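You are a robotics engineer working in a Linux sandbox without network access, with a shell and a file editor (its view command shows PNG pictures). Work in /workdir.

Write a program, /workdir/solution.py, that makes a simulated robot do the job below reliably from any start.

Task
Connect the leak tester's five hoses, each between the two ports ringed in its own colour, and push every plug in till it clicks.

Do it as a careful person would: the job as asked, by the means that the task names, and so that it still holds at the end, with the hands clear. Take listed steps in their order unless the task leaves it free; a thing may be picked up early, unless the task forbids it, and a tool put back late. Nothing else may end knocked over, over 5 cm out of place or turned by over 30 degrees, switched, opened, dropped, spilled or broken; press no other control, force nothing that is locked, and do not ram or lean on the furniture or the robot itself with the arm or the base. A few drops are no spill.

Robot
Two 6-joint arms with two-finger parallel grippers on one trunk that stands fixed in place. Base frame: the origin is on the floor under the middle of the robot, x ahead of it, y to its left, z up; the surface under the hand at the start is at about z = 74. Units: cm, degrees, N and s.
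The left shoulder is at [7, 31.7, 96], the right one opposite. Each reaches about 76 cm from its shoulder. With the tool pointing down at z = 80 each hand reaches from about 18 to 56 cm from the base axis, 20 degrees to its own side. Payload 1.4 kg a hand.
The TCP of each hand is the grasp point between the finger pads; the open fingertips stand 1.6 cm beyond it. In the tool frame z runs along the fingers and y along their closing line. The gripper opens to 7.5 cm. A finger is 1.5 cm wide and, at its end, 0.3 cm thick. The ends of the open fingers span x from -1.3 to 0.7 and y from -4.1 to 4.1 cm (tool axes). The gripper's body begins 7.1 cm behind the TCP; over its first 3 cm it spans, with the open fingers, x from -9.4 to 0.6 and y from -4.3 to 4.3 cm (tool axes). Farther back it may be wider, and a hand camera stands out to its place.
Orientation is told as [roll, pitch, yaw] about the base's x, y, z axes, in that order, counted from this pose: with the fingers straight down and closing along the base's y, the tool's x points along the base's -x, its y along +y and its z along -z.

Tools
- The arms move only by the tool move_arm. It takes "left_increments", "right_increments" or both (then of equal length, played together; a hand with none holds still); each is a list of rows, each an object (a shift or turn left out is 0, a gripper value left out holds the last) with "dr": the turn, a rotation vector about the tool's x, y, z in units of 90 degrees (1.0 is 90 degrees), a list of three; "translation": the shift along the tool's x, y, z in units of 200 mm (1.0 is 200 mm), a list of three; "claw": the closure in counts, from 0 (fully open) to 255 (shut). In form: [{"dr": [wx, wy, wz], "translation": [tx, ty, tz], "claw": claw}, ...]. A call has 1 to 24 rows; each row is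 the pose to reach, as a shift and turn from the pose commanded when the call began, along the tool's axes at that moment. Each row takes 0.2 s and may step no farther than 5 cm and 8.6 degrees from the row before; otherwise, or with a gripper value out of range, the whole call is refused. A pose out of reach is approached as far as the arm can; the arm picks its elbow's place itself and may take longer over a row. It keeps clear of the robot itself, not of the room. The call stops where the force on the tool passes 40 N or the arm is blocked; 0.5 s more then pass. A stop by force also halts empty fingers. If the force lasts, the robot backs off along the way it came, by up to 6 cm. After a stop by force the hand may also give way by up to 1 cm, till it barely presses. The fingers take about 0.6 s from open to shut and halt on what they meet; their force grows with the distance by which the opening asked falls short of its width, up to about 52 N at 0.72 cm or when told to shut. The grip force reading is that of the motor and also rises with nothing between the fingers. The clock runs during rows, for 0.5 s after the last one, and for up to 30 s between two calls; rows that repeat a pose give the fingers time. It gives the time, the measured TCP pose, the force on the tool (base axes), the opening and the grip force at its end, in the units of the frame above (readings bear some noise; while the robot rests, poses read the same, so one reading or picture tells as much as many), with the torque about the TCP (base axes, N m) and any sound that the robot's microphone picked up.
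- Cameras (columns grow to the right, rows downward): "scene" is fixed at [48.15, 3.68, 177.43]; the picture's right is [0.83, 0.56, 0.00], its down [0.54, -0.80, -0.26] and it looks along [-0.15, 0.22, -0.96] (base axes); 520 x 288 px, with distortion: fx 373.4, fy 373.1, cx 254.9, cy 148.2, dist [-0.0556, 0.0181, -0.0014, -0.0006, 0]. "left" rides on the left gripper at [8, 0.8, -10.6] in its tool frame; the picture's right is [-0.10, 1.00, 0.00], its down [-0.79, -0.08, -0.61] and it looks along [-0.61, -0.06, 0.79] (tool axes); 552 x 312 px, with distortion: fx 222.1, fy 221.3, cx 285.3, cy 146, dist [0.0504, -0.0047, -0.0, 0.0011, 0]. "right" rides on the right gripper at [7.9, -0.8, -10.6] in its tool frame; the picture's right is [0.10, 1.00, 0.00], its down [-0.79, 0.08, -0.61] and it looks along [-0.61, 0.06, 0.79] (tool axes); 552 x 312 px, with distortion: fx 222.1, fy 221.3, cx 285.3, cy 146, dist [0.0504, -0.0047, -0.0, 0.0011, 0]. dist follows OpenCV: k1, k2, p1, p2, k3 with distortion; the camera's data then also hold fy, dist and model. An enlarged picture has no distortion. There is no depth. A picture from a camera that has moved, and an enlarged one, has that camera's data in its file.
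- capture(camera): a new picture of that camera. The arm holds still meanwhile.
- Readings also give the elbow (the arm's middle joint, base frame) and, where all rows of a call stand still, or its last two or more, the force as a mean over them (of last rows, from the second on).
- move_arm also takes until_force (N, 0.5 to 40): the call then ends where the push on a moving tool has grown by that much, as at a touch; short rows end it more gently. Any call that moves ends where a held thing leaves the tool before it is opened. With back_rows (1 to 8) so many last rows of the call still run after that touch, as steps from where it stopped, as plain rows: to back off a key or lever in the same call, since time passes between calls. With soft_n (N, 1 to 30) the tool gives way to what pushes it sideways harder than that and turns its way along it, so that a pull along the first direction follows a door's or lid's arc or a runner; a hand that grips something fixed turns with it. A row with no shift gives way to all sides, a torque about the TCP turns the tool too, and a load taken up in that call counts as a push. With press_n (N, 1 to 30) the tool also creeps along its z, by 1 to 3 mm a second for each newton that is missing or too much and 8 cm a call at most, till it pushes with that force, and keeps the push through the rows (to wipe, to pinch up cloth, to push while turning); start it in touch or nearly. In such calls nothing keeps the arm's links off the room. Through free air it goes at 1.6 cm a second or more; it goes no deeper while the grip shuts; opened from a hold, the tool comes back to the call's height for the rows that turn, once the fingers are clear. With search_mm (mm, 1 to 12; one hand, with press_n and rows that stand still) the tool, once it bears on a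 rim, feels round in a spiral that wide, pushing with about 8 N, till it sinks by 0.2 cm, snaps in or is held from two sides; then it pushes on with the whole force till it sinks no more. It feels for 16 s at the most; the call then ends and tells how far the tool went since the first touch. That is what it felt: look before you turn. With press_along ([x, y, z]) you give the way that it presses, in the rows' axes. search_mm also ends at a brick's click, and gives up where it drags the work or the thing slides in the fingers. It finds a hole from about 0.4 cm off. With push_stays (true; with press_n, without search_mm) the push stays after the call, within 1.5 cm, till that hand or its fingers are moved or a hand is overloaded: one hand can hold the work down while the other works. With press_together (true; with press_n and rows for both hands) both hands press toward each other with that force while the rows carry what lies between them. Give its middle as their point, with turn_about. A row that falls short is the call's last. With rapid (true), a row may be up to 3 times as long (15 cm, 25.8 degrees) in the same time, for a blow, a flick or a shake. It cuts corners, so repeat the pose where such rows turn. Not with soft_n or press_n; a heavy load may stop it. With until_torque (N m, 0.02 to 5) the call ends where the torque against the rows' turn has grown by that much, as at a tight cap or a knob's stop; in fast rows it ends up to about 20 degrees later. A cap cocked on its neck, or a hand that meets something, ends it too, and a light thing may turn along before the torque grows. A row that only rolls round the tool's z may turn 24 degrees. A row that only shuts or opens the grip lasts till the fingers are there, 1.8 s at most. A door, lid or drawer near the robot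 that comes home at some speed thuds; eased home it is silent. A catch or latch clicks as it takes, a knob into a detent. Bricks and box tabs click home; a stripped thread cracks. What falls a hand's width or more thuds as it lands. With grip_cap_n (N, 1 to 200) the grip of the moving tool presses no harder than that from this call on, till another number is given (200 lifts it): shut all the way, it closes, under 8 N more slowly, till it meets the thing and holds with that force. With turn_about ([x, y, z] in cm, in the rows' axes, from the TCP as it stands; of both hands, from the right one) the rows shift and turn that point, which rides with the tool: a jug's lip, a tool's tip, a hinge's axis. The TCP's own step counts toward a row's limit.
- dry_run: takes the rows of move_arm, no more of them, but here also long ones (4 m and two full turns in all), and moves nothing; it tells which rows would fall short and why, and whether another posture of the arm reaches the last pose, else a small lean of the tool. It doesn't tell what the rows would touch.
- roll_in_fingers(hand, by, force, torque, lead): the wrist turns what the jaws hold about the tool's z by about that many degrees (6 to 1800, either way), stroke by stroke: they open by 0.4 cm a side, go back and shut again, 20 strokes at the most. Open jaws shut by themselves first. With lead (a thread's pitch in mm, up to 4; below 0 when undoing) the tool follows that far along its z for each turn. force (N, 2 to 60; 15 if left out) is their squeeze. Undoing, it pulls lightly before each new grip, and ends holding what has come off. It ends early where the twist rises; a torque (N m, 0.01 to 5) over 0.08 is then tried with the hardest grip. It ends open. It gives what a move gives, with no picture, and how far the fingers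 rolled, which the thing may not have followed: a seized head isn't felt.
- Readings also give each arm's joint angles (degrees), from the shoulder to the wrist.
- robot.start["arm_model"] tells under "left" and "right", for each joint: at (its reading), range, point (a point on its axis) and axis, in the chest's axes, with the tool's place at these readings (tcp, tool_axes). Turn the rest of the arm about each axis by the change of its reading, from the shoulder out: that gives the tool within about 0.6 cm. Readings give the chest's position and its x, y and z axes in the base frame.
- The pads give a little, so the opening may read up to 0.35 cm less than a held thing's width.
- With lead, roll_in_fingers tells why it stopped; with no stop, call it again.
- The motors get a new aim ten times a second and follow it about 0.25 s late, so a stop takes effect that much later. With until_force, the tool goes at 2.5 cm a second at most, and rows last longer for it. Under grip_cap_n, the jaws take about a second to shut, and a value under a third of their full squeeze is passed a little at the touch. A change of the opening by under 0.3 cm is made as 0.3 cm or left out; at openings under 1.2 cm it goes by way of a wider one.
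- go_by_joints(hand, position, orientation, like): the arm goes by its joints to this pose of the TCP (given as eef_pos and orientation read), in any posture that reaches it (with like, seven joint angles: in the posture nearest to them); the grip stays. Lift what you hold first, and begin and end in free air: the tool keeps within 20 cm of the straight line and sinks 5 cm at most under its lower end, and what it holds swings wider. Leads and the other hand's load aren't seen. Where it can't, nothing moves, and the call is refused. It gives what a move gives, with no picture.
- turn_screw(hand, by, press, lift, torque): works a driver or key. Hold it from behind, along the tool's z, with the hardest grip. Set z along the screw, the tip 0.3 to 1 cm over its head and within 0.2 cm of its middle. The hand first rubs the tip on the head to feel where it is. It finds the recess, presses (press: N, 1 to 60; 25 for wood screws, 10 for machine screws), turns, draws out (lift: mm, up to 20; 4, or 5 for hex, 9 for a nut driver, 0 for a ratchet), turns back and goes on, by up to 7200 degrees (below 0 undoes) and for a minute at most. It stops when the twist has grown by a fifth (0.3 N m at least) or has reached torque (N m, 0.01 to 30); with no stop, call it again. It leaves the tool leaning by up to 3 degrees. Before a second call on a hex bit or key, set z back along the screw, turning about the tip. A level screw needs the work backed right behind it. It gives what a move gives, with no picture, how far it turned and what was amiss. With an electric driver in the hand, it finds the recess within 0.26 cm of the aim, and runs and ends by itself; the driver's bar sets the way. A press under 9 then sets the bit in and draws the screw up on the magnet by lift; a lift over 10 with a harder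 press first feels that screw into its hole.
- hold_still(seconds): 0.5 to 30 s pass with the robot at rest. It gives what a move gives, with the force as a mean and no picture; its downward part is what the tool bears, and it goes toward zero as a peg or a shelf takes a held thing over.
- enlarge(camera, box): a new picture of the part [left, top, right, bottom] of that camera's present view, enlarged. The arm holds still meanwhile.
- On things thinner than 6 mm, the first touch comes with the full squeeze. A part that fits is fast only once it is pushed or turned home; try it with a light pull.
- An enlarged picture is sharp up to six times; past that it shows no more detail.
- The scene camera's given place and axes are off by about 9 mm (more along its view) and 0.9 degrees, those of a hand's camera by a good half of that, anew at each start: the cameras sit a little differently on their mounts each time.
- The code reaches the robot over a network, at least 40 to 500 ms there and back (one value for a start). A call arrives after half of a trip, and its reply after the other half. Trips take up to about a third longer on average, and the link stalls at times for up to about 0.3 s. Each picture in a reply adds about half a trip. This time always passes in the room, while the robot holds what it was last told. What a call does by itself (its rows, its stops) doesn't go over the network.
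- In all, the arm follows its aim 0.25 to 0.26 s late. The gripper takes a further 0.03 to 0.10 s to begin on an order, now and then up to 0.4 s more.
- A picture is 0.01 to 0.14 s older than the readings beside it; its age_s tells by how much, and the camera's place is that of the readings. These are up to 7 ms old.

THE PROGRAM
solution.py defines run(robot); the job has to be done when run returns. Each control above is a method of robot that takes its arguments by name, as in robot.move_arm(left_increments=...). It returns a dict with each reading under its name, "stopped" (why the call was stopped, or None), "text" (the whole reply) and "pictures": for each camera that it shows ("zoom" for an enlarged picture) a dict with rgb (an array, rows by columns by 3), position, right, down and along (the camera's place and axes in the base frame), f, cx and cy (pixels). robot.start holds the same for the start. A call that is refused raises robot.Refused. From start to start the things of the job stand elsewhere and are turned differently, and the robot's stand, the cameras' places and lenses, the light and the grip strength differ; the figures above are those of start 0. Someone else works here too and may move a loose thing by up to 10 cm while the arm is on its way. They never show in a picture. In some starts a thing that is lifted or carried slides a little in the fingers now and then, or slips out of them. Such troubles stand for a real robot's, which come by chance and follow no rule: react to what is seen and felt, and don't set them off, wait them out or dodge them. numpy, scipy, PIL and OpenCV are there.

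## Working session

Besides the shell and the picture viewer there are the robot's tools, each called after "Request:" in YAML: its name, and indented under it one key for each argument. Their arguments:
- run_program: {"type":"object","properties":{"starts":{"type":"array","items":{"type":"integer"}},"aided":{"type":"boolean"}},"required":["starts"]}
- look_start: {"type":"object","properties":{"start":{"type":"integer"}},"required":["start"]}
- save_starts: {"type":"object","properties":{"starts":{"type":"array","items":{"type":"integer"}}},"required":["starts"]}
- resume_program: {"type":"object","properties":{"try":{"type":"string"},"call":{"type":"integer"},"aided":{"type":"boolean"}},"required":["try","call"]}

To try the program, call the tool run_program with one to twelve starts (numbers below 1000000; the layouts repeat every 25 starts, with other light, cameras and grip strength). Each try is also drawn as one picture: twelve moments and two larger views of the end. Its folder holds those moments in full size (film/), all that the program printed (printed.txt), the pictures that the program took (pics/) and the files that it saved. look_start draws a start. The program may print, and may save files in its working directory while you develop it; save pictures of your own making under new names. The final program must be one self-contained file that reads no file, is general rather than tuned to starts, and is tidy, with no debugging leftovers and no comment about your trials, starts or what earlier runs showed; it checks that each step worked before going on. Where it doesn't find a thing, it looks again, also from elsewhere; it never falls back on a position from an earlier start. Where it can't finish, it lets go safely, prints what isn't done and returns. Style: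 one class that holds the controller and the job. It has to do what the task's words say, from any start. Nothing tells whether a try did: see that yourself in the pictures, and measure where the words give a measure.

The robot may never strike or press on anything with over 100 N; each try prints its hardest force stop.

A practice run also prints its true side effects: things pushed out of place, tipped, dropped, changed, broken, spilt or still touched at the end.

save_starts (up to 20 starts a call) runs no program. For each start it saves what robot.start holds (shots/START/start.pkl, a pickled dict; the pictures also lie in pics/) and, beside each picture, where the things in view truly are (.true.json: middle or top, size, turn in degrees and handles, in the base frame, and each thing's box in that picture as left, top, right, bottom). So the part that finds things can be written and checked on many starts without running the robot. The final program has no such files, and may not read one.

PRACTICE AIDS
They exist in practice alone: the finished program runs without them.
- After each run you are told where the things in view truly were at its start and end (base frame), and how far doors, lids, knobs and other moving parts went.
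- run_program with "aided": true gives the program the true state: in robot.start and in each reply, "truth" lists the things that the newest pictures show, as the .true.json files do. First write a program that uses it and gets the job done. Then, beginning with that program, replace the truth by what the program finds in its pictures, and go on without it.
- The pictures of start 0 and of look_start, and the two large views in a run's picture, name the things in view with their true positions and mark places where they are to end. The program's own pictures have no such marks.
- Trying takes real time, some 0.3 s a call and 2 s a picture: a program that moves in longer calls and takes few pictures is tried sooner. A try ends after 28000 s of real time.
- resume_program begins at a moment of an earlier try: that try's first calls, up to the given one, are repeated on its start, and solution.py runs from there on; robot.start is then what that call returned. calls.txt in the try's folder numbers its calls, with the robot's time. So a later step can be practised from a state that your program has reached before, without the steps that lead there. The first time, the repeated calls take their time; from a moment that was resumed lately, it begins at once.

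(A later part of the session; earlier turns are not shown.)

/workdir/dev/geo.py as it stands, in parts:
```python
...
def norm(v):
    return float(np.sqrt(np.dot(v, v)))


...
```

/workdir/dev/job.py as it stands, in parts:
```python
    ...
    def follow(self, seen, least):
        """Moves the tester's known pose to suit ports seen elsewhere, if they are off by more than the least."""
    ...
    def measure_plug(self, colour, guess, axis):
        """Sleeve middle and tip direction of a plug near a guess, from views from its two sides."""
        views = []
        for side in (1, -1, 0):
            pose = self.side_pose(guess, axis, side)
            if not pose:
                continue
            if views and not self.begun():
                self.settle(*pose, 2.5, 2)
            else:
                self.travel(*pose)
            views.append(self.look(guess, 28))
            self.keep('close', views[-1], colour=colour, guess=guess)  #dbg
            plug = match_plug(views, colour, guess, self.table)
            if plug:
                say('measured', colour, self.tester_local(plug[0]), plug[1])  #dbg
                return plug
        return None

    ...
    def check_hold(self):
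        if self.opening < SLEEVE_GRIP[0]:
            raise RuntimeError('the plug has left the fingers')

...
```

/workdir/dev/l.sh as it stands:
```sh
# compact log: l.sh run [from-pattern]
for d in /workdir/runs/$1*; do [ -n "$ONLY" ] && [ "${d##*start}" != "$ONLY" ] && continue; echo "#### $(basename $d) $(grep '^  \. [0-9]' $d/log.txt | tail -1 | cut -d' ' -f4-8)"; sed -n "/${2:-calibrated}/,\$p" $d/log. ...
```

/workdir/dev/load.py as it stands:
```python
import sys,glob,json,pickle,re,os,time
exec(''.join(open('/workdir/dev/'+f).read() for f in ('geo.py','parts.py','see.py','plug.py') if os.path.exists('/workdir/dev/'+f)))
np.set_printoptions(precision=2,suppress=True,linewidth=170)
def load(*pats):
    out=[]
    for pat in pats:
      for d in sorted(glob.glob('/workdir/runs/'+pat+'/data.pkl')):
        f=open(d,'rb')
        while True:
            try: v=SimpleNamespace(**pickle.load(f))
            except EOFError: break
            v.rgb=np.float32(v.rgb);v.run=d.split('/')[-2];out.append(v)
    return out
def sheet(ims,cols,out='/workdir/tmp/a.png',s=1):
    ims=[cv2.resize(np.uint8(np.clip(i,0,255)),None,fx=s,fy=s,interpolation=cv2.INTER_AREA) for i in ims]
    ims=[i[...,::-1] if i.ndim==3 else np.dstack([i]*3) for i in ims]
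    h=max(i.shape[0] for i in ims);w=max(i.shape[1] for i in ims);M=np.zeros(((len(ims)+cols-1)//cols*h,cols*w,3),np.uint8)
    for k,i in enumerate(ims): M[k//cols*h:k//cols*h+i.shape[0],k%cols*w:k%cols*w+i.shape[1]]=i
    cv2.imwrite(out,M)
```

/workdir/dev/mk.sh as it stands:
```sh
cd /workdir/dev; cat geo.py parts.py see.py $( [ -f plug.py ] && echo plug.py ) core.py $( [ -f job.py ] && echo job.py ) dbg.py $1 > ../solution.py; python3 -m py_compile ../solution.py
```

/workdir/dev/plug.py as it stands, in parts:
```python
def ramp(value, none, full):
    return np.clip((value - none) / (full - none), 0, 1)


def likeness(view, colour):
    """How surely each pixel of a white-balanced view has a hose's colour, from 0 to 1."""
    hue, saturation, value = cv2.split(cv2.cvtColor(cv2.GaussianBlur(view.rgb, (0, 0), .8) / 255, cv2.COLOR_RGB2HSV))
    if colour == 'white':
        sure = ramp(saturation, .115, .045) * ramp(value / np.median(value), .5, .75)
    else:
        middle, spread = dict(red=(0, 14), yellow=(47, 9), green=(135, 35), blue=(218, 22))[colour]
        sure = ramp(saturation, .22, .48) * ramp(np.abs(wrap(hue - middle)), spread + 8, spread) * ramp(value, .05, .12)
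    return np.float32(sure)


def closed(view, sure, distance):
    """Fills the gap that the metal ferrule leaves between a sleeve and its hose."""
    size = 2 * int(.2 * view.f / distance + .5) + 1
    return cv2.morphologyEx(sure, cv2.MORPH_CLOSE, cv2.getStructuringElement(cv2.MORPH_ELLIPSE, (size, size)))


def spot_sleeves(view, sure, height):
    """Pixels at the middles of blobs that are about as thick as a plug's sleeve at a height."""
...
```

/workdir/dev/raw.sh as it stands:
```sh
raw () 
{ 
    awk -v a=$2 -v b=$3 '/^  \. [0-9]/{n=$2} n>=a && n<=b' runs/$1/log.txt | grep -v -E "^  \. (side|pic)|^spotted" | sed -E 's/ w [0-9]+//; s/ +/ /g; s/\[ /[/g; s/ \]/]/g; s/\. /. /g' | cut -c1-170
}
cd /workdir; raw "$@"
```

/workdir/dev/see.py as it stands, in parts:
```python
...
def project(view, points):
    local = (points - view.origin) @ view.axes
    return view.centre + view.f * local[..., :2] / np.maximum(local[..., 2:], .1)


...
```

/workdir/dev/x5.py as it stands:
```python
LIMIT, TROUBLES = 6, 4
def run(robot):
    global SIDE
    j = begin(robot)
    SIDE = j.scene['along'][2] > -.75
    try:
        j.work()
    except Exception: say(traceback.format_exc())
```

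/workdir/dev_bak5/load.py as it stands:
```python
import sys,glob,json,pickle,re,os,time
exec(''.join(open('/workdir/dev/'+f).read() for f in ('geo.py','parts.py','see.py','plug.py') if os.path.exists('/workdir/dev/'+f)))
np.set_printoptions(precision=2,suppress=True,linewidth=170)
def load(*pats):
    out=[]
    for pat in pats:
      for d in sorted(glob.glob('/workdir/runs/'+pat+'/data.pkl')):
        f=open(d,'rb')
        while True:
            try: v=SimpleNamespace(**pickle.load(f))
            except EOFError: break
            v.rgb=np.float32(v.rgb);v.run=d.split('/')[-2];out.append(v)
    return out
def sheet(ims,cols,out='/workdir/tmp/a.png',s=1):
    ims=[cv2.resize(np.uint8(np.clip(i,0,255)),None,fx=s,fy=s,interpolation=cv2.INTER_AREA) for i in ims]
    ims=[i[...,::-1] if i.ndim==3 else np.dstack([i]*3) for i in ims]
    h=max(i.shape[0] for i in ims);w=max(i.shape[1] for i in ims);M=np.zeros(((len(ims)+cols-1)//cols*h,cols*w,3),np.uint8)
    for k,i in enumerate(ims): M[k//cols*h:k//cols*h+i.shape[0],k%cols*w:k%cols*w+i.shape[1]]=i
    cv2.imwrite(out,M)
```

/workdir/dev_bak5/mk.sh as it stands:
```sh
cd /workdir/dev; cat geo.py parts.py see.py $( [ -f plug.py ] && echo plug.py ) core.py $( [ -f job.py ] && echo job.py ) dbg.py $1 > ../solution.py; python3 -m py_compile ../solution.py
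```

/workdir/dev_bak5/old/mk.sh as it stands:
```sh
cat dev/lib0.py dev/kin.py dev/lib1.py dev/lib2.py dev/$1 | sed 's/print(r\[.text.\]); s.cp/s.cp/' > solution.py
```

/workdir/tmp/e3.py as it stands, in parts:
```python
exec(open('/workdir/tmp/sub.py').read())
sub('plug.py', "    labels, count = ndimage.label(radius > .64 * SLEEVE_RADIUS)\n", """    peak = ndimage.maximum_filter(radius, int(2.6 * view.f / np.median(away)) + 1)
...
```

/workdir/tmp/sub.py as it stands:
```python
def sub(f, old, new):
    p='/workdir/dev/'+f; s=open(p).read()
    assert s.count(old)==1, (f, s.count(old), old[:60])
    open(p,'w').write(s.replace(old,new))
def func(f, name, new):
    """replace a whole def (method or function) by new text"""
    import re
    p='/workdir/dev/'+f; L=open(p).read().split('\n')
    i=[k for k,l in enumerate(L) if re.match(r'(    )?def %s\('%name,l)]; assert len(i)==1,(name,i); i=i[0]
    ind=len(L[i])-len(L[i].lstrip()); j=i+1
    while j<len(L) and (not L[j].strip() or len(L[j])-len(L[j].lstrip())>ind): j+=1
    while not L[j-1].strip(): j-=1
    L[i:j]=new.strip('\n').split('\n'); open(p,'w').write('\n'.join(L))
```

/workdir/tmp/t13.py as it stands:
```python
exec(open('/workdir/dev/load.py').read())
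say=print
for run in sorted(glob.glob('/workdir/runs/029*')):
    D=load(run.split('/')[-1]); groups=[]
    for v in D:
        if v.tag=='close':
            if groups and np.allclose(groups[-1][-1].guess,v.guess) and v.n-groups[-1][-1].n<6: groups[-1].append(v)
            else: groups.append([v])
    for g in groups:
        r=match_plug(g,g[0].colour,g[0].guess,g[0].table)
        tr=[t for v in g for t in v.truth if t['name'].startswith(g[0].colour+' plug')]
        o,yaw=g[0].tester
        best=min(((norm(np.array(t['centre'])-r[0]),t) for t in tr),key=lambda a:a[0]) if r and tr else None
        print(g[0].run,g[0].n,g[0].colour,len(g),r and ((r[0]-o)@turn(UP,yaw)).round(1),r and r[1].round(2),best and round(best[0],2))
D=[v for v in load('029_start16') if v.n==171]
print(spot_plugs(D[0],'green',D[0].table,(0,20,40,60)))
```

```bash
cd /workdir; cat > tmp/t15.py <<'E'
exec(open('/workdir/dev/load.py').read())
ims=[]
for run,n in (('029_start16',187),('029_start14',131)):
    for v in [v for v in load(run) if v.tag=='close' and n<=v.n<=n+5][:3:2]:
        s=likeness(v,v.colour); P=project(v,v.guess)
        c=closed(v,s,norm(v.guess-v.origin))
        d=cv2.distanceTransform(np.uint8(c>.5),cv2.DIST_L2,0)
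        print(v.n,v.f,norm(v.guess-v.origin),P,[p.round() for p in spot_sleeves(v,s,v.guess[2])])
        y,x=(135,250) if 'start16' in run else (260,220)
        for i in (v.rgb,255*s,255*c): ims.append(cv2.resize(i[y-50:y+50,x-60:x+60],None,fx=2,fy=2))
        print(d[y-50:y+50,x-60:x+60].max()*norm(v.guess-v.origin)/v.f)
sheet(ims,6)
E
python3 tmp/t15.py
```

```text
187 423.0 22.018784778329625 [276.87 145.25] []
0.4065537
191 420.3 21.763471958240057 [277.46 147.96] []
0.46314162
131 622.8 32.9749829086958 [276.78 154.63] []
0.42686707
135 457.2 23.82937903900044 [277.92 154.65] [array([549.,   2.]), array([525.,  30.])]
0.42020687
```

View /workdir/tmp/a.png

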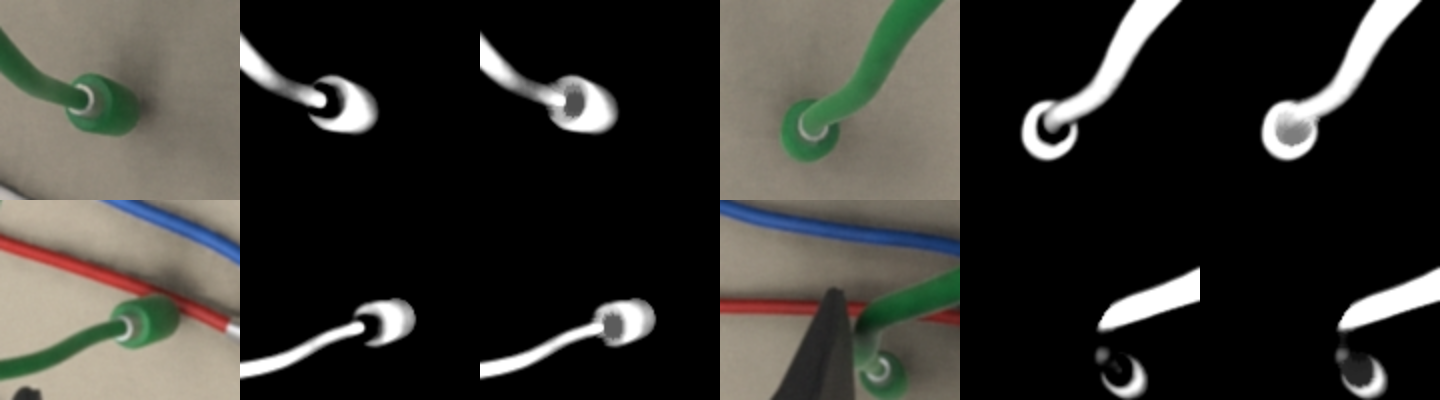

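```bash
cd /workdir; cat > tmp/e4.py <<'E'
exec(open('/workdir/tmp/sub.py').read())
sub('plug.py', """        middle, spread = dict(red=(0, 14), yellow=(47, 9), green=(135, 35), blue=(218, 22))[colour]
        sure = ramp(saturation, .22, .48)""", """        middle, spread, rich = dict(red=(0, 14, .48), yellow=(47, 9, .48), green=(135, 35, .36), blue=(218, 22, .44))[colour]
        sure = ramp(saturation, .46 * rich, rich)""")
sub('plug.py', "    return cv2.morphologyEx(sure, cv2.MORPH_CLOSE, cv2.getStructuringElement(cv2.MORPH_ELLIPSE, (size, size)))",
"""    mask = np.uint8(sure > .5)
    return np.maximum(sure, cv2.morphologyEx(mask, cv2.MORPH_CLOSE, cv2.getStructuringElement(cv2.MORPH_ELLIPSE, (size, size))) - mask)""")
sub('plug.py', "size = 2 * int(.2 * view.f / distance + .5) + 1", "size = 2 * int(.25 * view.f / distance + .5) + 1")
E
python3 tmp/e4.py; python3 tmp/t13.py > tmp/o.txt; grep -c None tmp/o.txt; grep -E "16 187|14 1|start2 " tmp/o.txt; sh dev/mk.sh x5.py
```

```text
4
029_start14 114 green 3 [28.8 14.  -2.5] [ 0.62  0.21 -0.76] 1.24
029_start14 131 green 3 [29.7 12.7 -2.2] [ 0.25  0.45 -0.85] 1.2
029_start14 139 green 3 [30.2 13.3 -3. ] [ 0.67  0.53 -0.51] 1.13
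029_start14 151 green 3 [30.2 13.3 -2.9] [ 0.6   0.59 -0.54] 1.11
029_start14 161 green 3 [30.3 13.3 -3. ] [ 0.64  0.55 -0.53] 1.15
029_start14 174 green 3 [30.2 13.2 -3. ] [ 0.66  0.54 -0.51] 1.04
029_start16 187 green 3 [29.9 11.9 -2.4] [ 0.6   0.05 -0.8 ] 1.08
029_start2 37 blue 2 [24.8 -6.2 -4. ] [-0.07 -1.   -0.  ] 1.21
029_start2 76 blue 2 [ 30.7 -13.2  -2.8] [ 0.79  0.04 -0.62] 1.65
029_start2 115 blue 2 [25.4 -8.2 -2.3] [ 0.17  0.48 -0.86] 1.53
029_start2 129 blue 3 None None None
029_start2 139 blue 2 [23.6 -8.1 -3.3] [-0.35  0.86 -0.38] 1.21
```

```bash
cd /workdir; sed -i 's/^LIMIT.*/LIMIT, TROUBLES = 10, 6/' dev/x5.py; sh dev/mk.sh x5.py; sed -i 's/(side|pic)/(side|pic|err)/' dev/l.sh dev/raw.sh
```

```text
(no output)
```

Request:
run_program:
  starts: [16,9,2,3,14,11,24,20]
  aided: true

```text
start 16: the program ran to its end; ended at 930 s after 704 calls; force stops 0; side effects: none; picture: runs/030_start16/film.png
truly, at the start (base frame, cm): blue hose middle [47.6, 51.2, 74.4]; blue plug middle [48.0, 67.5, 74.7], turned -1.0 degrees; blue plug middle [47.1, 34.9, 74.7], turned 178.0 degrees; red hose middle [62.0, 44.8, 74.4]; red plug middle [61.4, 61.1, 74.7], turned 2.0 degrees; red plug middle [62.4, 28.5, 74.7], turned -179.0 degrees; white hose middle [58.2, 55.8, 74.4]; white plug middle [57.2, 72.1, 74.7], turned 4.0 degrees; white plug middle [59.1, 39.5, 74.7], turned 179.0 degrees; green hose middle [47.4, 11.7, 74.4]; green plug middle [48.1, 28.0, 74.7], turned -2.0 degrees; green plug middle [46.7, -4.6, 74.7], turned 173.0 degrees; yellow hose middle [54.5, 18.5, 74.4]; yellow plug middle [52.0, 34.7, 74.7], turned 9.0 degrees; yellow plug middle [57.0, 2.4, 74.7], turned -172.0 degrees; worn segment middle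 [29.8, -12.2, 75.4], turned -55.0 degrees
truly, at the end (base frame, cm): blue hose middle [57.8, 26.0, 74.6]; blue plug middle [60.4, 42.0, 74.7], turned 170.0 degrees; blue plug middle [52.4, 13.3, 74.7], turned -77.0 degrees; red hose middle [62.0, 44.9, 74.4]; red plug middle [62.3, 61.2, 74.7], turned -2.0 degrees; red plug middle [62.1, 28.6, 74.7], turned 179.0 degrees; white hose middle [38.0, 32.1, 84.9]; white plug middle [47.7, 31.2, 75.8], turned 141.0 degrees; white plug middle [29.5, 36.7, 80.7], turned 166.0 degrees; green hose middle [28.0, 43.0, 87.4]; green plug middle [29.8, 50.7, 80.7], turned -15.0 degrees; green plug middle [22.0, 36.9, 79.7], turned -136.0 degrees; yellow hose middle [59.9, 25.1, 74.7]; yellow plug middle [50.2, 18.4, 74.7], turned 55.0 degrees; yellow plug middle [59.2, 39.2, 75.8], turned 37.0 degrees; leak tester middle [31.0, 34.9, 76.8], turned -91.0 degrees

start 9: the program ran to its end; ended at 762 s after 423 calls; force stops 0; side effects: none; picture: runs/030_start9/film.png
truly, at the start (base frame, cm): blue hose middle [54.3, 55.4, 74.4]; blue plug middle [54.3, 71.7, 74.7], turned 0.0 degrees; blue plug middle [54.2, 39.1, 74.7], turned 179.0 degrees; red hose middle [59.4, 39.5, 75.2]; red plug middle [50.6, 52.6, 75.8], turned 71.0 degrees; red plug middle [63.9, 24.1, 74.8], turned -152.0 degrees; white hose middle [63.6, 53.8, 74.7]; white plug middle [64.9, 70.0, 74.7], turned -6.0 degrees; white plug middle [61.5, 37.6, 74.7], turned 174.0 degrees; green hose middle [54.4, 15.9, 74.4]; green plug middle [55.7, 32.2, 74.7], turned -4.0 degrees; green plug middle [53.2, -0.3, 74.7], turned 171.0 degrees; yellow hose middle [58.9, 13.3, 74.4]; yellow plug middle [60.4, 29.5, 74.7], turned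 -5.0 degrees; yellow plug middle [57.3, -3.0, 74.7], turned 174.0 degrees; hand nut middle [40.8, -24.2, 90.9], turned -90.0 degrees
truly, at the end (base frame, cm): blue hose middle [69.3, 33.2, 74.6]; blue plug middle [76.8, 47.3, 74.7], turned 166.0 degrees; blue plug middle [58.1, 27.2, 74.7], turned -128.0 degrees; red hose middle [61.4, 54.1, 74.9]; red plug middle [74.1, 45.8, 74.8], turned -161.0 degrees; red plug middle [47.2, 52.3, 76.1], turned 143.0 degrees; white hose middle [32.0, 36.0, 88.1]; white plug middle [26.6, 29.9, 79.7], turned 131.0 degrees; white plug middle [35.4, 43.1, 80.7], turned 163.0 degrees; green hose middle [33.9, 50.1, 87.8]; green plug middle [36.7, 57.1, 80.7], turned 6.0 degrees; green plug middle [28.0, 43.8, 79.7], turned -71.0 degrees; yellow hose middle [43.2, 48.8, 77.0]; yellow plug middle [52.2, 55.1, 74.8], turned 110.0 degrees; yellow plug middle [51.0, 43.3, 75.0], turned 74.0 degrees; leak tester middle [36.8, 41.2, 76.8], turned -95.0 degrees

start 2: the program ran to its end; ended at 1037 s after 682 calls; force stops 0; side effects: none; picture: runs/030_start2/film.png
truly, at the start (base frame, cm): blue hose middle [51.1, 45.2, 74.4]; blue plug middle [51.8, 61.5, 74.7], turned 178.0 degrees; blue plug middle [50.6, 28.9, 74.7], turned -1.0 degrees; red hose middle [67.5, 36.1, 74.7]; red plug middle [69.6, 52.3, 74.7], turned -13.0 degrees; red plug middle [66.6, 19.8, 74.7], turned -179.0 degrees; white hose middle [67.7, 47.8, 74.4]; white plug middle [61.8, 63.1, 74.7], turned 19.0 degrees; white plug middle [73.5, 32.6, 74.7], turned -159.0 degrees; green hose middle [57.2, 23.4, 74.4]; green plug middle [54.6, 39.5, 74.7], turned 4.0 degrees; green plug middle [61.8, 7.8, 74.7], turned -159.0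 degrees; yellow hose middle [61.9, 14.9, 74.4]; yellow plug middle [56.8, 30.4, 74.7], turned -162.0 degrees; yellow plug middle [67.6, -0.4, 74.7], turned 20.0 degrees; leak tester middle [35.2, 33.7, 76.8], turned -90.0 degrees
truly, at the end (base frame, cm): blue hose middle [30.9, 26.1, 87.8]; blue plug middle [26.2, 28.5, 79.7], turned -115.0 degrees; blue plug middle [33.7, 21.5, 80.7], turned -168.0 degrees; red hose middle [30.0, 46.0, 89.0]; red plug middle [26.2, 49.5, 79.7], turned 110.0 degrees; red plug middle [33.7, 42.5, 80.7], turned -56.0 degrees; white hose middle [68.4, 46.9, 74.4]; white plug middle [62.2, 62.0, 74.7], turned -159.0 degrees; white plug middle [74.2, 31.7, 74.7], turned 22.0 degrees; green hose middle [27.3, 43.0, 85.4]; green plug middle [33.7, 49.5, 80.7], turned 7.0 degrees; green plug middle [26.2, 35.5, 79.7], turned -47.0 degrees; yellow hose middle [31.9, 35.9, 87.8]; yellow plug middle [33.7, 28.5, 80.7], turned 12.0 degrees; yellow plug middle [26.2, 42.5, 79.7], turned 153.0 degrees; hand nut middle [40.8, -29.2, 90.9], turned -90.0 degrees

start 3: the program ran to its end; ended at 866 s after 585 calls; force stops 0; side effects: none; picture: runs/030_start3/film.png
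truly, at the start (base frame, cm): blue hose middle [50.0, 53.8, 74.4]; blue plug middle [50.0, 70.1, 74.7], turned 1.0 degrees; blue plug middle [50.0, 37.5, 74.7], turned 179.0 degrees; red hose middle [58.1, 47.7, 74.6]; red plug middle [51.7, 62.7, 74.7], turned 18.0 degrees; red plug middle [66.5, 33.8, 74.7], turned -142.0 degrees; white hose middle [60.5, 50.3, 74.4]; white plug middle [61.3, 66.6, 74.7], turned -178.0 degrees; white plug middle [58.3, 34.2, 74.7], turned -11.0 degrees; green hose middle [50.8, 11.8, 74.4]; green plug middle [51.7, 28.1, 74.7], turned -3.0 degrees; green plug middle [49.9, -4.4, 74.7], turned 173.0 degrees; yellow hose middle [54.7, 14.0, 74.4]; yellow plug middle [55.4, 30.3, 74.7], turned -2.0 degrees; yellow plug middle [53.9, -2.3, 74.7], turned 177.0 degrees; leak tester middle [33.8, 35.5, 76.8], turned -96.0 degrees
truly, at the end (base frame, cm): blue hose middle [35.3, 32.7, 81.8]; blue plug middle [30.9, 23.5, 80.8], turned -61.0 degrees; blue plug middle [42.3, 38.6, 76.0], turned 64.0 degrees; red hose middle [55.2, 49.0, 74.4]; red plug middle [53.5, 65.0, 74.7], turned -3.0 degrees; red plug middle [60.6, 33.8, 74.7], turned -153.0 degrees; white hose middle [29.0, 30.3, 88.2]; white plug middle [23.5, 24.4, 79.7], turned 108.0 degrees; white plug middle [32.5, 37.4, 80.7], turned 162.0 degrees; green hose middle [27.2, 45.6, 85.6]; green plug middle [34.1, 51.4, 80.7], turned -11.0 degrees; green plug middle [25.0, 38.2, 79.7], turned -51.0 degrees; yellow hose middle [22.8, 37.8, 85.4]; yellow plug middle [19.0, 36.8, 76.0], turned 10.0 degrees; yellow plug middle [25.8, 45.2, 79.8], turned 44.0 degrees; hand nut middle [35.8, -24.2, 90.9], turned -90.0 degrees

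start 14: the program ran to its end; ended at 575 s after 374 calls; force stops 0; side effects: none; picture: runs/030_start14/film.png
truly, at the start (base frame, cm): blue hose middle [58.5, 49.7, 74.4]; blue plug middle [57.9, 65.9, 74.7], turned 3.0 degrees; blue plug middle [59.1, 33.4, 74.7], turned -178.0 degrees; red hose middle [65.4, 39.8, 74.4]; red plug middle [62.4, 55.8, 74.7], turned 11.0 degrees; red plug middle [68.4, 23.8, 74.7], turned -170.0 degrees; white hose middle [71.2, 48.1, 74.4]; white plug middle [68.3, 64.1, 74.7], turned 11.0 degrees; white plug middle [74.1, 32.0, 74.7], turned -174.0 degrees; green hose middle [57.3, 9.5, 74.4]; green plug middle [56.4, 25.8, 74.7], turned 4.0 degrees; green plug middle [58.3, -6.8, 74.7], turned 179.0 degrees; yellow hose middle [60.0, 2.5, 74.4]; yellow plug middle [58.9, 18.7, 74.7], turned 4.0 degrees; yellow plug middle [60.9, -13.8, 74.7], turned -177.0 degrees; hand nut middle [45.8, -29.2, 90.9], turned -90.0 degrees
truly, at the end (base frame, cm): blue hose middle [37.2, 27.1, 88.9]; blue plug middle [32.5, 29.8, 79.7], turned -67.0 degrees; blue plug middle [40.3, 23.0, 80.7], turned -166.0 degrees; red hose middle [62.1, 39.8, 74.4]; red plug middle [57.4, 55.4, 74.7], turned -161.0 degrees; red plug middle [65.3, 23.8, 74.7], turned 10.0 degrees; white hose middle [68.8, 47.6, 74.5]; white plug middle [65.3, 63.6, 74.7], turned -163.0 degrees; white plug middle [70.4, 31.5, 74.7], turned -1.0 degrees; green hose middle [67.6, 32.1, 74.9]; green plug middle [61.5, 17.1, 74.7], turned 150.0 degrees; green plug middle [75.5, 46.3, 74.7], turned -30.0 degrees; yellow hose middle [37.3, 37.0, 88.0]; yellow plug middle [40.0, 30.0, 80.7], turned 13.0 degrees; yellow plug middle [32.0, 43.7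, 79.7], turned 68.0 degrees; leak tester middle [41.3, 35.3, 76.8], turned -88.0 degrees

start 11: the program ran to its end; ended at 274 s after 196 calls; force stops 0; side effects: none; picture: runs/030_start11/film.png
truly, at the start (base frame, cm): blue hose middle [60.0, -6.2, 74.4]; blue plug middle [60.0, 10.1, 74.7], turned 0.0 degrees; blue plug middle [60.0, -22.5, 74.7], turned 180.0 degrees; red hose middle [63.4, -5.3, 74.4]; red plug middle [63.1, 11.0, 74.7], turned 2.0 degrees; red plug middle [63.7, -21.6, 74.7], turned -179.0 degrees; white hose middle [71.8, -9.6, 74.4]; white plug middle [71.9, 6.7, 74.7], turned 0.0 degrees; white plug middle [71.8, -25.9, 74.7], turned 176.0 degrees; green hose middle [56.3, -45.3, 74.4]; green plug middle [60.8, -29.7, 74.7], turned -15.0 degrees; green plug middle [51.8, -61.0, 74.7], turned 164.0 degrees; yellow hose middle [60.7, -53.3, 74.4]; yellow plug middle [65.3, -37.6, 74.7], turned -16.0 degrees; yellow plug middle [56.0, -68.9, 74.7], turned 163.0 degrees; plunger middle [50.8, 37.3, 80.7], turned -50.0 degrees
truly, at the end (base frame, cm): blue hose middle [60.0, -6.2, 74.4]; blue plug middle [60.0, 10.1, 74.7], turned 0.0 degrees; blue plug middle [60.0, -22.5, 74.7], turned 180.0 degrees; red hose middle [63.0, -5.7, 74.4]; red plug middle [63.1, 10.6, 74.7], turned 1.0 degrees; red plug middle [63.7, -22.0, 74.7], turned -176.0 degrees; white hose middle [67.4, -10.6, 74.4]; white plug middle [69.6, 5.2, 74.7], turned -20.0 degrees; white plug middle [70.6, -26.2, 74.7], turned -158.0 degrees; green hose middle [39.4, -20.3, 86.8]; green plug middle [40.0, -13.1, 80.7], turned 17.0 degrees; green plug middle [34.2, -27.9, 79.7], turned -39.0 degrees; yellow hose middle [60.7, -53.3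, 74.4]; yellow plug middle [65.3, -37.6, 74.7], turned -16.0 degrees; yellow plug middle [56.0, -68.9, 74.7], turned 163.0 degrees; leak tester middle [43.4, -28.6, 76.8], turned -83.0 degrees

start 24: the program ran to its end; ended at 709 s after 541 calls; force stops 0; side effects: none; picture: runs/030_start24/film.png
truly, at the start (base frame, cm): blue hose middle [42.2, 53.6, 74.5]; blue plug middle [41.6, 69.9, 74.7], turned 2.0 degrees; blue plug middle [43.2, 37.4, 74.7], turned -172.0 degrees; red hose middle [40.7, 57.7, 74.6]; red plug middle [34.3, 72.7, 74.7], turned 19.0 degrees; red plug middle [48.6, 43.5, 74.7], turned -145.0 degrees; white hose middle [55.0, 52.6, 74.4]; white plug middle [58.2, 68.6, 74.7], turned -10.0 degrees; white plug middle [51.9, 36.6, 74.7], turned -8.0 degrees; green hose middle [40.4, 10.4, 74.4]; green plug middle [44.0, 26.3, 74.7], turned -12.0 degrees; green plug middle [36.9, -5.5, 74.7], turned 163.0 degrees; yellow hose middle [57.6, 17.8, 74.4]; yellow plug middle [57.7, 34.1, 74.7], turned 0.0 degrees; yellow plug middle [57.4, 1.5, 74.7], turned 179.0 degrees; leak tester middle [25.7, 35.4, 76.8], turned -86.0 degrees
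truly, at the end (base frame, cm): blue hose middle [43.6, 54.5, 74.4]; blue plug middle [41.8, 70.5, 74.7], turned 1.0 degrees; blue plug middle [48.1, 38.8, 74.7], turned -162.0 degrees; red hose middle [41.6, 58.3, 74.6]; red plug middle [34.9, 73.1, 74.7], turned -157.0 degrees; red plug middle [49.3, 43.9, 74.7], turned 29.0 degrees; white hose middle [52.9, 52.9, 74.4]; white plug middle [57.6, 68.4, 74.7], turned -24.0 degrees; white plug middle [51.6, 36.8, 74.7], turned -178.0 degrees; green hose middle [36.1, 49.6, 83.7]; green plug middle [28.1, 51.6, 80.7], turned -11.0 degrees; green plug middle [37.1, 40.3, 76.5], turned -34.0 degrees; yellow hose middle [57.8, 17.8, 74.4]; yellow plug middle [57.9, 34.1, 74.7], turned -178.0 degrees; yellow plug middle [57.5, 1.5, 74.7], turned 0.0 degrees; leak tester middle [29.9, 35.8, 76.8], turned -89.0 degrees

start 20: the program ran to its end; ended at 733 s after 438 calls; force stops 1, the hardest at 40 N; side effects: none; picture: runs/030_start20/film.png
truly, at the start (base frame, cm): blue hose middle [55.0, -8.6, 74.4]; blue plug middle [55.4, 7.7, 74.7], turned -1.0 degrees; blue plug middle [54.6, -24.9, 74.7], turned 178.0 degrees; red hose middle [62.8, -6.6, 74.4]; red plug middle [63.6, 9.7, 74.7], turned -3.0 degrees; red plug middle [61.9, -22.8, 74.7], turned 177.0 degrees; white hose middle [75.8, -16.7, 74.4]; white plug middle [74.0, -0.5, 74.7], turned 7.0 degrees; white plug middle [77.7, -32.9, 74.7], turned -178.0 degrees; green hose middle [57.3, -51.9, 74.4]; green plug middle [58.7, -35.7, 74.7], turned -4.0 degrees; green plug middle [55.8, -68.1, 74.7], turned 171.0 degrees; yellow hose middle [62.5, -50.7, 74.4]; yellow plug middle [64.4, -34.5, 74.7], turned -7.0 degrees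; yellow plug middle [60.5, -66.9, 74.7], turned 173.0 degrees; plunger middle [50.8, 37.3, 80.7], turned -50.0 degrees
truly, at the end (base frame, cm): blue hose middle [34.1, -36.5, 88.8]; blue plug middle [30.7, -33.3, 79.7], turned -137.0 degrees; blue plug middle [38.1, -40.4, 80.7], turned -168.0 degrees; red hose middle [62.4, -6.7, 74.4]; red plug middle [60.6, -22.9, 74.7], turned 170.0 degrees; white hose middle [75.8, -16.7, 74.4]; white plug middle [74.0, -0.5, 74.7], turned 8.0 degrees; white plug middle [77.7, -32.9, 74.7], turned 53.0 degrees; green hose middle [31.8, -18.6, 85.9]; green plug middle [38.3, -12.4, 80.7], turned -13.0 degrees; green plug middle [30.7, -26.3, 79.7], turned -67.0 degrees; yellow hose middle [35.4, -26.2, 88.1]; yellow plug middle [38.1, -33.4, 80.7], turned 9.0 degrees; yellow plug middle [30.7, -19.4, 79.7], turned 47.0 degrees; leak tester middle [39.7, -28.2, 76.8], turned -90.0 degrees; plunger middle [50.8, 47.3, 80.7], turned -90.0 degrees
```

```bash
cd /workdir; cat > dev/s.py <<'E'
# one line per step: s.py run [from-call [to-call]]
import sys,glob,re
lo=int(sys.argv[2]) if len(sys.argv)>2 else 0; hi=int(sys.argv[3]) if len(sys.argv)>3 else 1e9
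num=lambda s:[float(x) for x in re.findall(r'-?\d+\.?\d*(?:e-?\d+)?',re.sub(r'np\.float\d+','',s))]
f1=lambda v:','.join('%.1f'%x for x in v); f0=lambda v:','.join('%.0f'%x for x in v)
import math
for d in sorted(glob.glob('/workdir/runs/'+sys.argv[1])):
    print('####',d.split('/')[-1],end=''); n=0; push=None; tb=False
    for l in open(d+'/log.txt'):
        m=re.match(r'  \. (\d+)',l)
        if m:
            n=int(m[1])
            if lo<=n<=hi and ('stopped' in l or 'thud' in l or 'left the' in l): print(' !%d:%s'%(n,re.sub(r'.*\] ','',l).strip()[:70]),end='')
            continue
        if not lo<=n<=hi or l.startswith(('  . ','spotted','search','calib','aimed','picked','pull')): continue
        w=l.split(); v=num(l)
        if not w: continue
        if push and w[0]!='push': print(push,end=''); push=None
        if w[0]=='==': print('\n%d(%d)'%(v[0],(len(v)-1)//2),end='')
        elif w[0]=='measured': print(' %s[%s h%d d%d]'%(w[1][0].upper(),f0(v[:2]),math.degrees(math.atan2(v[4],v[3])),-math.degrees(math.asin(max(-1,min(1,v[5]))))),end='')
        elif w[0]=='hover': print((' hov%.1f(%s)'%(v[0],f1(v[1:3])) if v[0]<1.1 or max(map(abs,v[1:3]))>.5 else '')+(' c%.0f'%v[4] if v[4]>2.5 else ''),end='')
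        elif w[0]=='grasp': print(' at(%s)'%f1(v[:3]) if max(map(abs,v[:3]))>.45 else '',end='')
        elif w[0]=='held' and w[1]!='back': print(' φ%.0f%s'%(v[5],'?' if v[1]<=.55 or v[0]<=.68 else ''),end='')
        elif w[0]=='held': print(' back(%s)'%f1(v),end='')
        elif w[0]=='pivot': print(' %s%.1f'%('C' if v[0]>0 else 'F',v[4]) if v[4]>.4 or v[4]<-.7 else ' C' if v[0]>0 else ' F',end='')
        elif w[0]=='ring': print(' noring' if not v else ' ring(%s)'%f1(v) if max(map(abs,v))>.45 else '',end='')
        elif w[0]=='touch': pass
        elif w[0]=='push': push=' OK%d'%v[0] if 'True' in l else ' x%d(%s)'%(v[0],f1(v[1:4]))
        elif w[0]=='TROUBLE': print(' T%d:%s'%(n,' '.join(w[1:]).replace('the ','').replace('plug ','')[:45]),end='')
        elif w[0]=='fetch': print(' fetch->%s'%f0(v[3:5]),end='')
        elif w[0]=='follow': print(' follow(%s)'%f1(v[:3]),end='')
        else: print(' '+' '.join(l.split())[:110],end='')
    print(push or '')
E
python3 dev/s.py '030*'
```

```text
#### 030_start11
31(0) G[27,-5 h71 d0] hov1.5(-0.0,-0.6) c3 φ70 C C0.5 C φ27 x14(-0.3,0.1,-0.3) φ27 OK21
86(1) G[34,15 h-6 d19] hov1.1(-1.2,-0.0) c5 T97:green has moved
100(1) G[32,15 h-15 d11] c5 F0.5 F F φ12 OK27
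144(2) B[27,3 h-92 d0] T151:there is no better place for blue plug
154(2) B[27,3 h-92 d0] T161:there is no better place for blue plug
164(2) B[27,3 h-92 d0] T173:there is no better place for blue plug
176(2) B[27,3 h-92 d0] T183:there is no better place for blue plug
186(2) B[27,3 h-91 d0] T193:there is no better place for blue plug
#### 030_start14
29(0) G[24,-12 h91 d0] c3 φ50? C0.6 C0.6 C0.5 C0.5 C φ25? F-1.0 F-0.8 φ26? F-1.1 F-0.9 φ33? F-1.1 F-0.9 φ-16? T101:green did not click
107(0) B[27,-4 h-91 d0] c6 φ77 C C φ18 OK21
151(1) B[28,-11 h-67 d65] hov0.7(-0.0,-1.1) T163:blue was missed
166(1) B[29,-8 h-9 d28] c3 F F0.7 F0.6 F0.5 F φ6 x14(-0.1,0.0,-0.0) φ6 x14(-0.1,-0.1,-0.2) φ7 OK21
227(2) Y[27,-19 h90 d0] c6 φ76 C C φ36 OK21
275(3) Y[30,-13 h-23 d39] c4 F F φ10 OK21
316(4) G[29,-20 h-104 d0] T327:there is no better place for green plug
332(4) G[29,-20 h-104 d0] T343:there is no better place for green plug
346(4) R[26,18 h108 d0] T355:there is no better place for red plug
358(4) G[29,-20 h-104 d0] T369:there is no better place for green plug
#### 030_start16
31(0) B[25,-1 h-90 d0] φ60 C C φ15 x14(-0.2,0.0,-0.1) φ15 x14(-0.2,-0.0,-0.1) φ15 x14(-0.1,0.0,-0.1) φ15 x14(-0.2,-0.0,-0.2) φ16 x14(-0.2,-0.1,-0.1) φ15 x14(-0.2,0.0,-0.1) T115:blue did not click
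119(0) G[25,-8 h87 d0] φ65 C C φ15 OK21
162(1) G[30,13 h-5 d39] F F φ19 x14(-0.1,0.1,-0.1) φ20 x14(-0.1,0.1,-0.3) φ20 x14(-0.2,0.1,-0.2) φ20 x14(-0.1,0.1,-0.0) φ20 x21(-0.2,0.2,-0.3) φ20 x14(-0.1,0.1,-0.0) T257:green did not click
263(1) G[27,14 h70 d31] F F φ5 x33(-0.3,-0.1,-1.0) φ4 OK27
317(2) Y[30,-2 h87 d0] φ60 C C φ32 x14(-0.3,0.1,-0.3) φ30 x7(-0.9,0.0,-0.3) φ31 x7(-0.8,-0.1,-0.3) φ30 x7(-1.1,-0.0,-0.4) φ31 x7(-1.0,0.2,-0.4) back(0.2,-0.0,0.5) φ29 back(0.4,0.0,0.5) x7(-0.8,0.1,-0.2) T420:yellow did not click
426(2) W[32,3 h-87 d0] φ65? C C φ20 x14(-0.2,0.2,-0.2) φ4 x14(-0.0,-0.0,-0.1) φ21 OK21
496(3) W[30,-7 h-32 d38] F F φ17 x14(-0.0,0.1,-0.1) φ17 x14(-0.0,0.1,-0.1) φ17 x21(-0.3,0.2,-0.4) φ17 x14(-0.1,0.2,0.2) φ17 back(0.6,-0.3,0.5) x7(0.7,-0.2,0.7) φ17 back(0.6,-0.2,0.6) x14(-0.3,0.3,0.1) T608:white did not click
614(3) W[24,-14 h2 d32] F F φ4? F F φ4? F F φ5? F F φ5? T684:white did not click
689(3) W[28,-4 h32 d31] !701:stopped in row 1 (left hand): the held thing left the tool; the comman T701:arm stopped: stopped in row 1 (left hand): he
#### 030_start2
31(0) G[29,4 h92 d0] φ63 C C φ26 x14(-0.4,0.1,-0.2) φ26 OK21
88(1) G[31,13 h8 d43] hov1.5(0.9,0.3) at(-0.2,-0.0,-0.5) T101:something keeps hand off green plug
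103(1) G[32,14 h2 d33] F F φ14 OK27
142(2) B[25,-6 h-92 d0] φ63 C C φ16 x14(-0.2,-0.1,-0.2) φ17 OK21
197(3) B[32,-15 h-6 d35] F F φ8? F F φ10? F F φ5 OK27
264(4) Y[32,-5 h103 d-1] c4 φ73 C C φ23 x14(-0.3,-0.2,-0.1) φ23 x14(-0.3,-0.2,-0.1) φ23 x14(-0.3,-0.3,-0.1) φ23 OK21
342(5) Y[29,-8 h-10 d42] T354:yellow was missed
357(5) Y[33,-8 h-9 d34] T367:yellow was missed
370(5) Y[33,-7 h-6 d26] F F φ21 x14(-0.2,-0.2,-0.1) φ-14? F F φ5? F F φ9? x14(-0.0,-0.1,-0.0) φ22? x14(-0.2,-0.1,-0.1) φ31? F F φ38? T466:yellow did not click
471(5) Y[28,-5 h-40 d35] F F φ2 x14(-0.1,-0.1,-0.3) φ3 OK27
527(6) R[27,-10 h-127 d-1] c3 at(0.1,0.5,0.5) φ71 C C-0.8 φ7 x14(-0.1,0.0,-0.1) φ7 x14(-0.1,0.1,-0.1) φ7 x14(-0.1,0.1,-0.1) φ7 OK21
615(7) R[27,3 h-6 d68] F F φ8 OK21
654(8) W[37,27 h111 d0] T665:there is no better place for white plug
668(8) W[37,27 h107 d4] T679:there is no better place for white plug
#### 030_start20
35(0) G[29,-9 h84 d0] φ64 C C φ33 OK21
84(1) G[31,13 h-8 d46] c3 F F φ5 OK27
129(2) B[25,2 h-93 d0] hov1.1(0.5,0.3) φ63 C C φ16 ring(0.5,-0.1,-0.1) OK21
189(3) B[31,-9 h0 d46] F F φ3 OK21
235(4) R[32,5 h-91 d0] hov1.4(1.2,0.6) c6 T244:red has moved
247(4) Y[29,-8 h96 d0] c4 φ69 C C φ21 x14(-0.2,-0.1,-0.3) φ21 OK21
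298(5) Y[30,-5 h-22 d36] T312:yellow was missed
315(5) Y[33,-5 h1 d30] !331:stopped in row 1 (right hand): the force on the tool passed its limit  T331:arm stopped: stopped in row 1 (right hand): f
334(5) Y[33,-5 h1 d26] hov0.5(1.1,1.2) T339:yellow has moved
342(5) Y[33,-5 h1 d26] at(1.4,0.6,0.6) T370:yellow was missed
373(5) Y[32,-4 h1 d29] F F0.5 F φ13 OK21
417(6) R[32,5 h-91 d0] c6 !435:stopped in row 4 (right hand): the arm was blocked (hand on something  T435:arm stopped: stopped in row 4 (right hand): a
#### 030_start24 G[27,-13 h77 d0] fetch->32,-15 B[27,-1 h-81 d0] fetch->32,-0 room [3.15 4.08] 4.3 (array([17.39, 36.12, 78.57]), np.float64(3.8022182423449205)) follow(2.7,1.6,-6.8) room [1.67 0.56] 1.7526234647665322 (array([20.07, 37.77, 78.57]), np.float64(-3.0163108931475695)) follow(1.4,-0.7,3.9) room [-0.57 -0. ] 0.2723153213422016 (array([21.46, 37.04, 78.57]), np.float64(0.897233992907688))
85(0) G[28,-14 h67 d0] φ66 C C φ14 ring(0.5,0.2,-0.1) x14(-0.2,-0.0,-0.0) φ14 ring(0.6,0.1,-0.1) x14(-0.1,-0.1,-0.1) φ14 ring(0.5,0.2,-0.1) x14(-0.1,-0.0,-0.1) φ14 ring(0.5,0.2,-0.1) OK21
158(1) G[31,16 h12 d40] T170:green was missed
173(1) G[32,16 h8 d32] F F φ2 x14(-0.0,0.0,-0.1) φ-0 F0.5 F F φ4 x14(-0.1,0.0,-0.1) φ6 x14(-0.1,-0.0,-0.0) φ6 x33(-0.1,-0.0,-0.5) φ5 x14(-0.0,-0.0,0.0) φ6 x14(-0.1,-0.0,-0.0) T281:green did not click
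284(1) G[30,13 h48 d40] hov0.9(-0.0,0.8) F F φ11 x14(-0.1,0.0,0.0) φ11 x21(-0.1,-0.0,-0.4) φ11 x14(-0.2,-0.1,-0.3) φ11 x14(-0.1,-0.0,-0.0) φ11 x21(-0.1,0.1,-0.4) φ12 x14(0.1,-0.1,0.1) T390:green did not click
396(1) G[28,12 h46 d34] F F φ7 x14(-0.0,-0.1,-0.0) φ7 x14(-0.0,-0.1,-0.0) φ7 x14(-0.0,-0.1,-0.0) φ7 x27(-0.1,-0.1,-0.4) φ8 x14(0.0,-0.1,-0.0) φ7 x14(-0.1,-0.1,-0.2) T486:green did not click
489(1) G[28,12 h42 d35] at(-0.5,-0.1,-0.3) F !512:stopped in row 8 (left hand): the held thing left the tool; the comman T512:arm stopped: stopped in row 8 (left hand): he
515(1) G[20,13 h-11 d35] hov1.0(-1.2,0.3) T538:green has moved
#### 030_start3
31(0) G[28,-8 h87 d0] φ64 C C φ18 OK21
73(1) G[29,14 h0 d46] T84:green was missed
87(1) G[31,13 h-9 d46] c3 F F φ11 OK21
127(2) Y[31,-5 h85 d2] φ64 C C φ14 OK21
172(3) Y[29,-5 h26 d44] F F φ8 OK21
214(4) B[25,2 h-90 d0] φ69 C C φ21 x14(-0.2,0.1,-0.2) φ22 x14(-0.2,0.1,-0.2) φ22 x14(-0.2,0.1,-0.2) φ23 x14(-0.2,0.1,-0.1) φ23 x14(-0.2,0.2,-0.1) φ23 x14(-0.2,0.2,-0.1) T307:blue did not click
311(4) W[34,-0 h-99 d0] c6 φ78? C C φ15 x14(-0.2,0.1,-0.1) φ14 OK27
363(5) W[31,-4 h0 d36] F F φ7 x14(-0.0,0.1,-0.3) φ8 OK27
413(6) B[40,10 h67 d1] fetch->31,11 c5
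432(6) B[31,11 h83 d0] φ64 C C φ16 x14(-0.1,0.1,-0.1) φ16 x14(-0.2,-0.0,-0.0) φ16 x14(-0.1,0.0,-0.1) φ16 OK21
497(7) B[23,-14 h-121 d15] hov1.3(0.1,-0.9) C C !522:stopped in row 11 (left hand): the held thing left the tool; the comma T522:arm stopped: stopped in row 11 (left hand): h
525(7) T546:no loose in sight: blue
549(7) T564:no loose in sight: blue
567(7) T582:no loose in sight: blue
#### 030_start9
31(0) G[29,-9 h85 d0] !49:stopped in row 6 (left hand): the held thing left the tool; the comman T49:arm stopped: stopped in row 6 (left hand): he
52(0) B[27,-2 h-90 d0] φ67 C C φ15 x14(-0.1,0.1,-0.0) φ15 x14(-0.2,0.1,-0.2) φ16 x14(-0.1,0.1,-0.1) φ16 x14(-0.2,-0.0,-0.2) φ17 x14(-0.1,0.1,-0.1) φ17 x14(-0.2,0.0,-0.1) T141:blue did not click
145(0) R[30,-18 h-88 d0] φ60 C C T173:has left fingers
175(0) G[26,-7 h90 d0] φ62 C C φ32 OK21
218(1) G[30,8 h-26 d38] c5 T230:green was missed
233(1) G[32,8 h-14 d30] c5 F F φ9? F F φ16? F F φ21 x14(-0.2,0.2,-0.0) φ22 OK33
304(2) W[31,-1 h-96 d0] c6 φ77? C C-0.7 φ10 x14(-0.1,0.0,-0.1) φ10 OK21
357(3) W[19,4 h-53 d0] T361:white is out of reach
364(3) W[31,-7 h-21 d30] F F φ16 OK21
409(4) B[32,-14 h141 d0] T420:there is no better place for blue plug
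```

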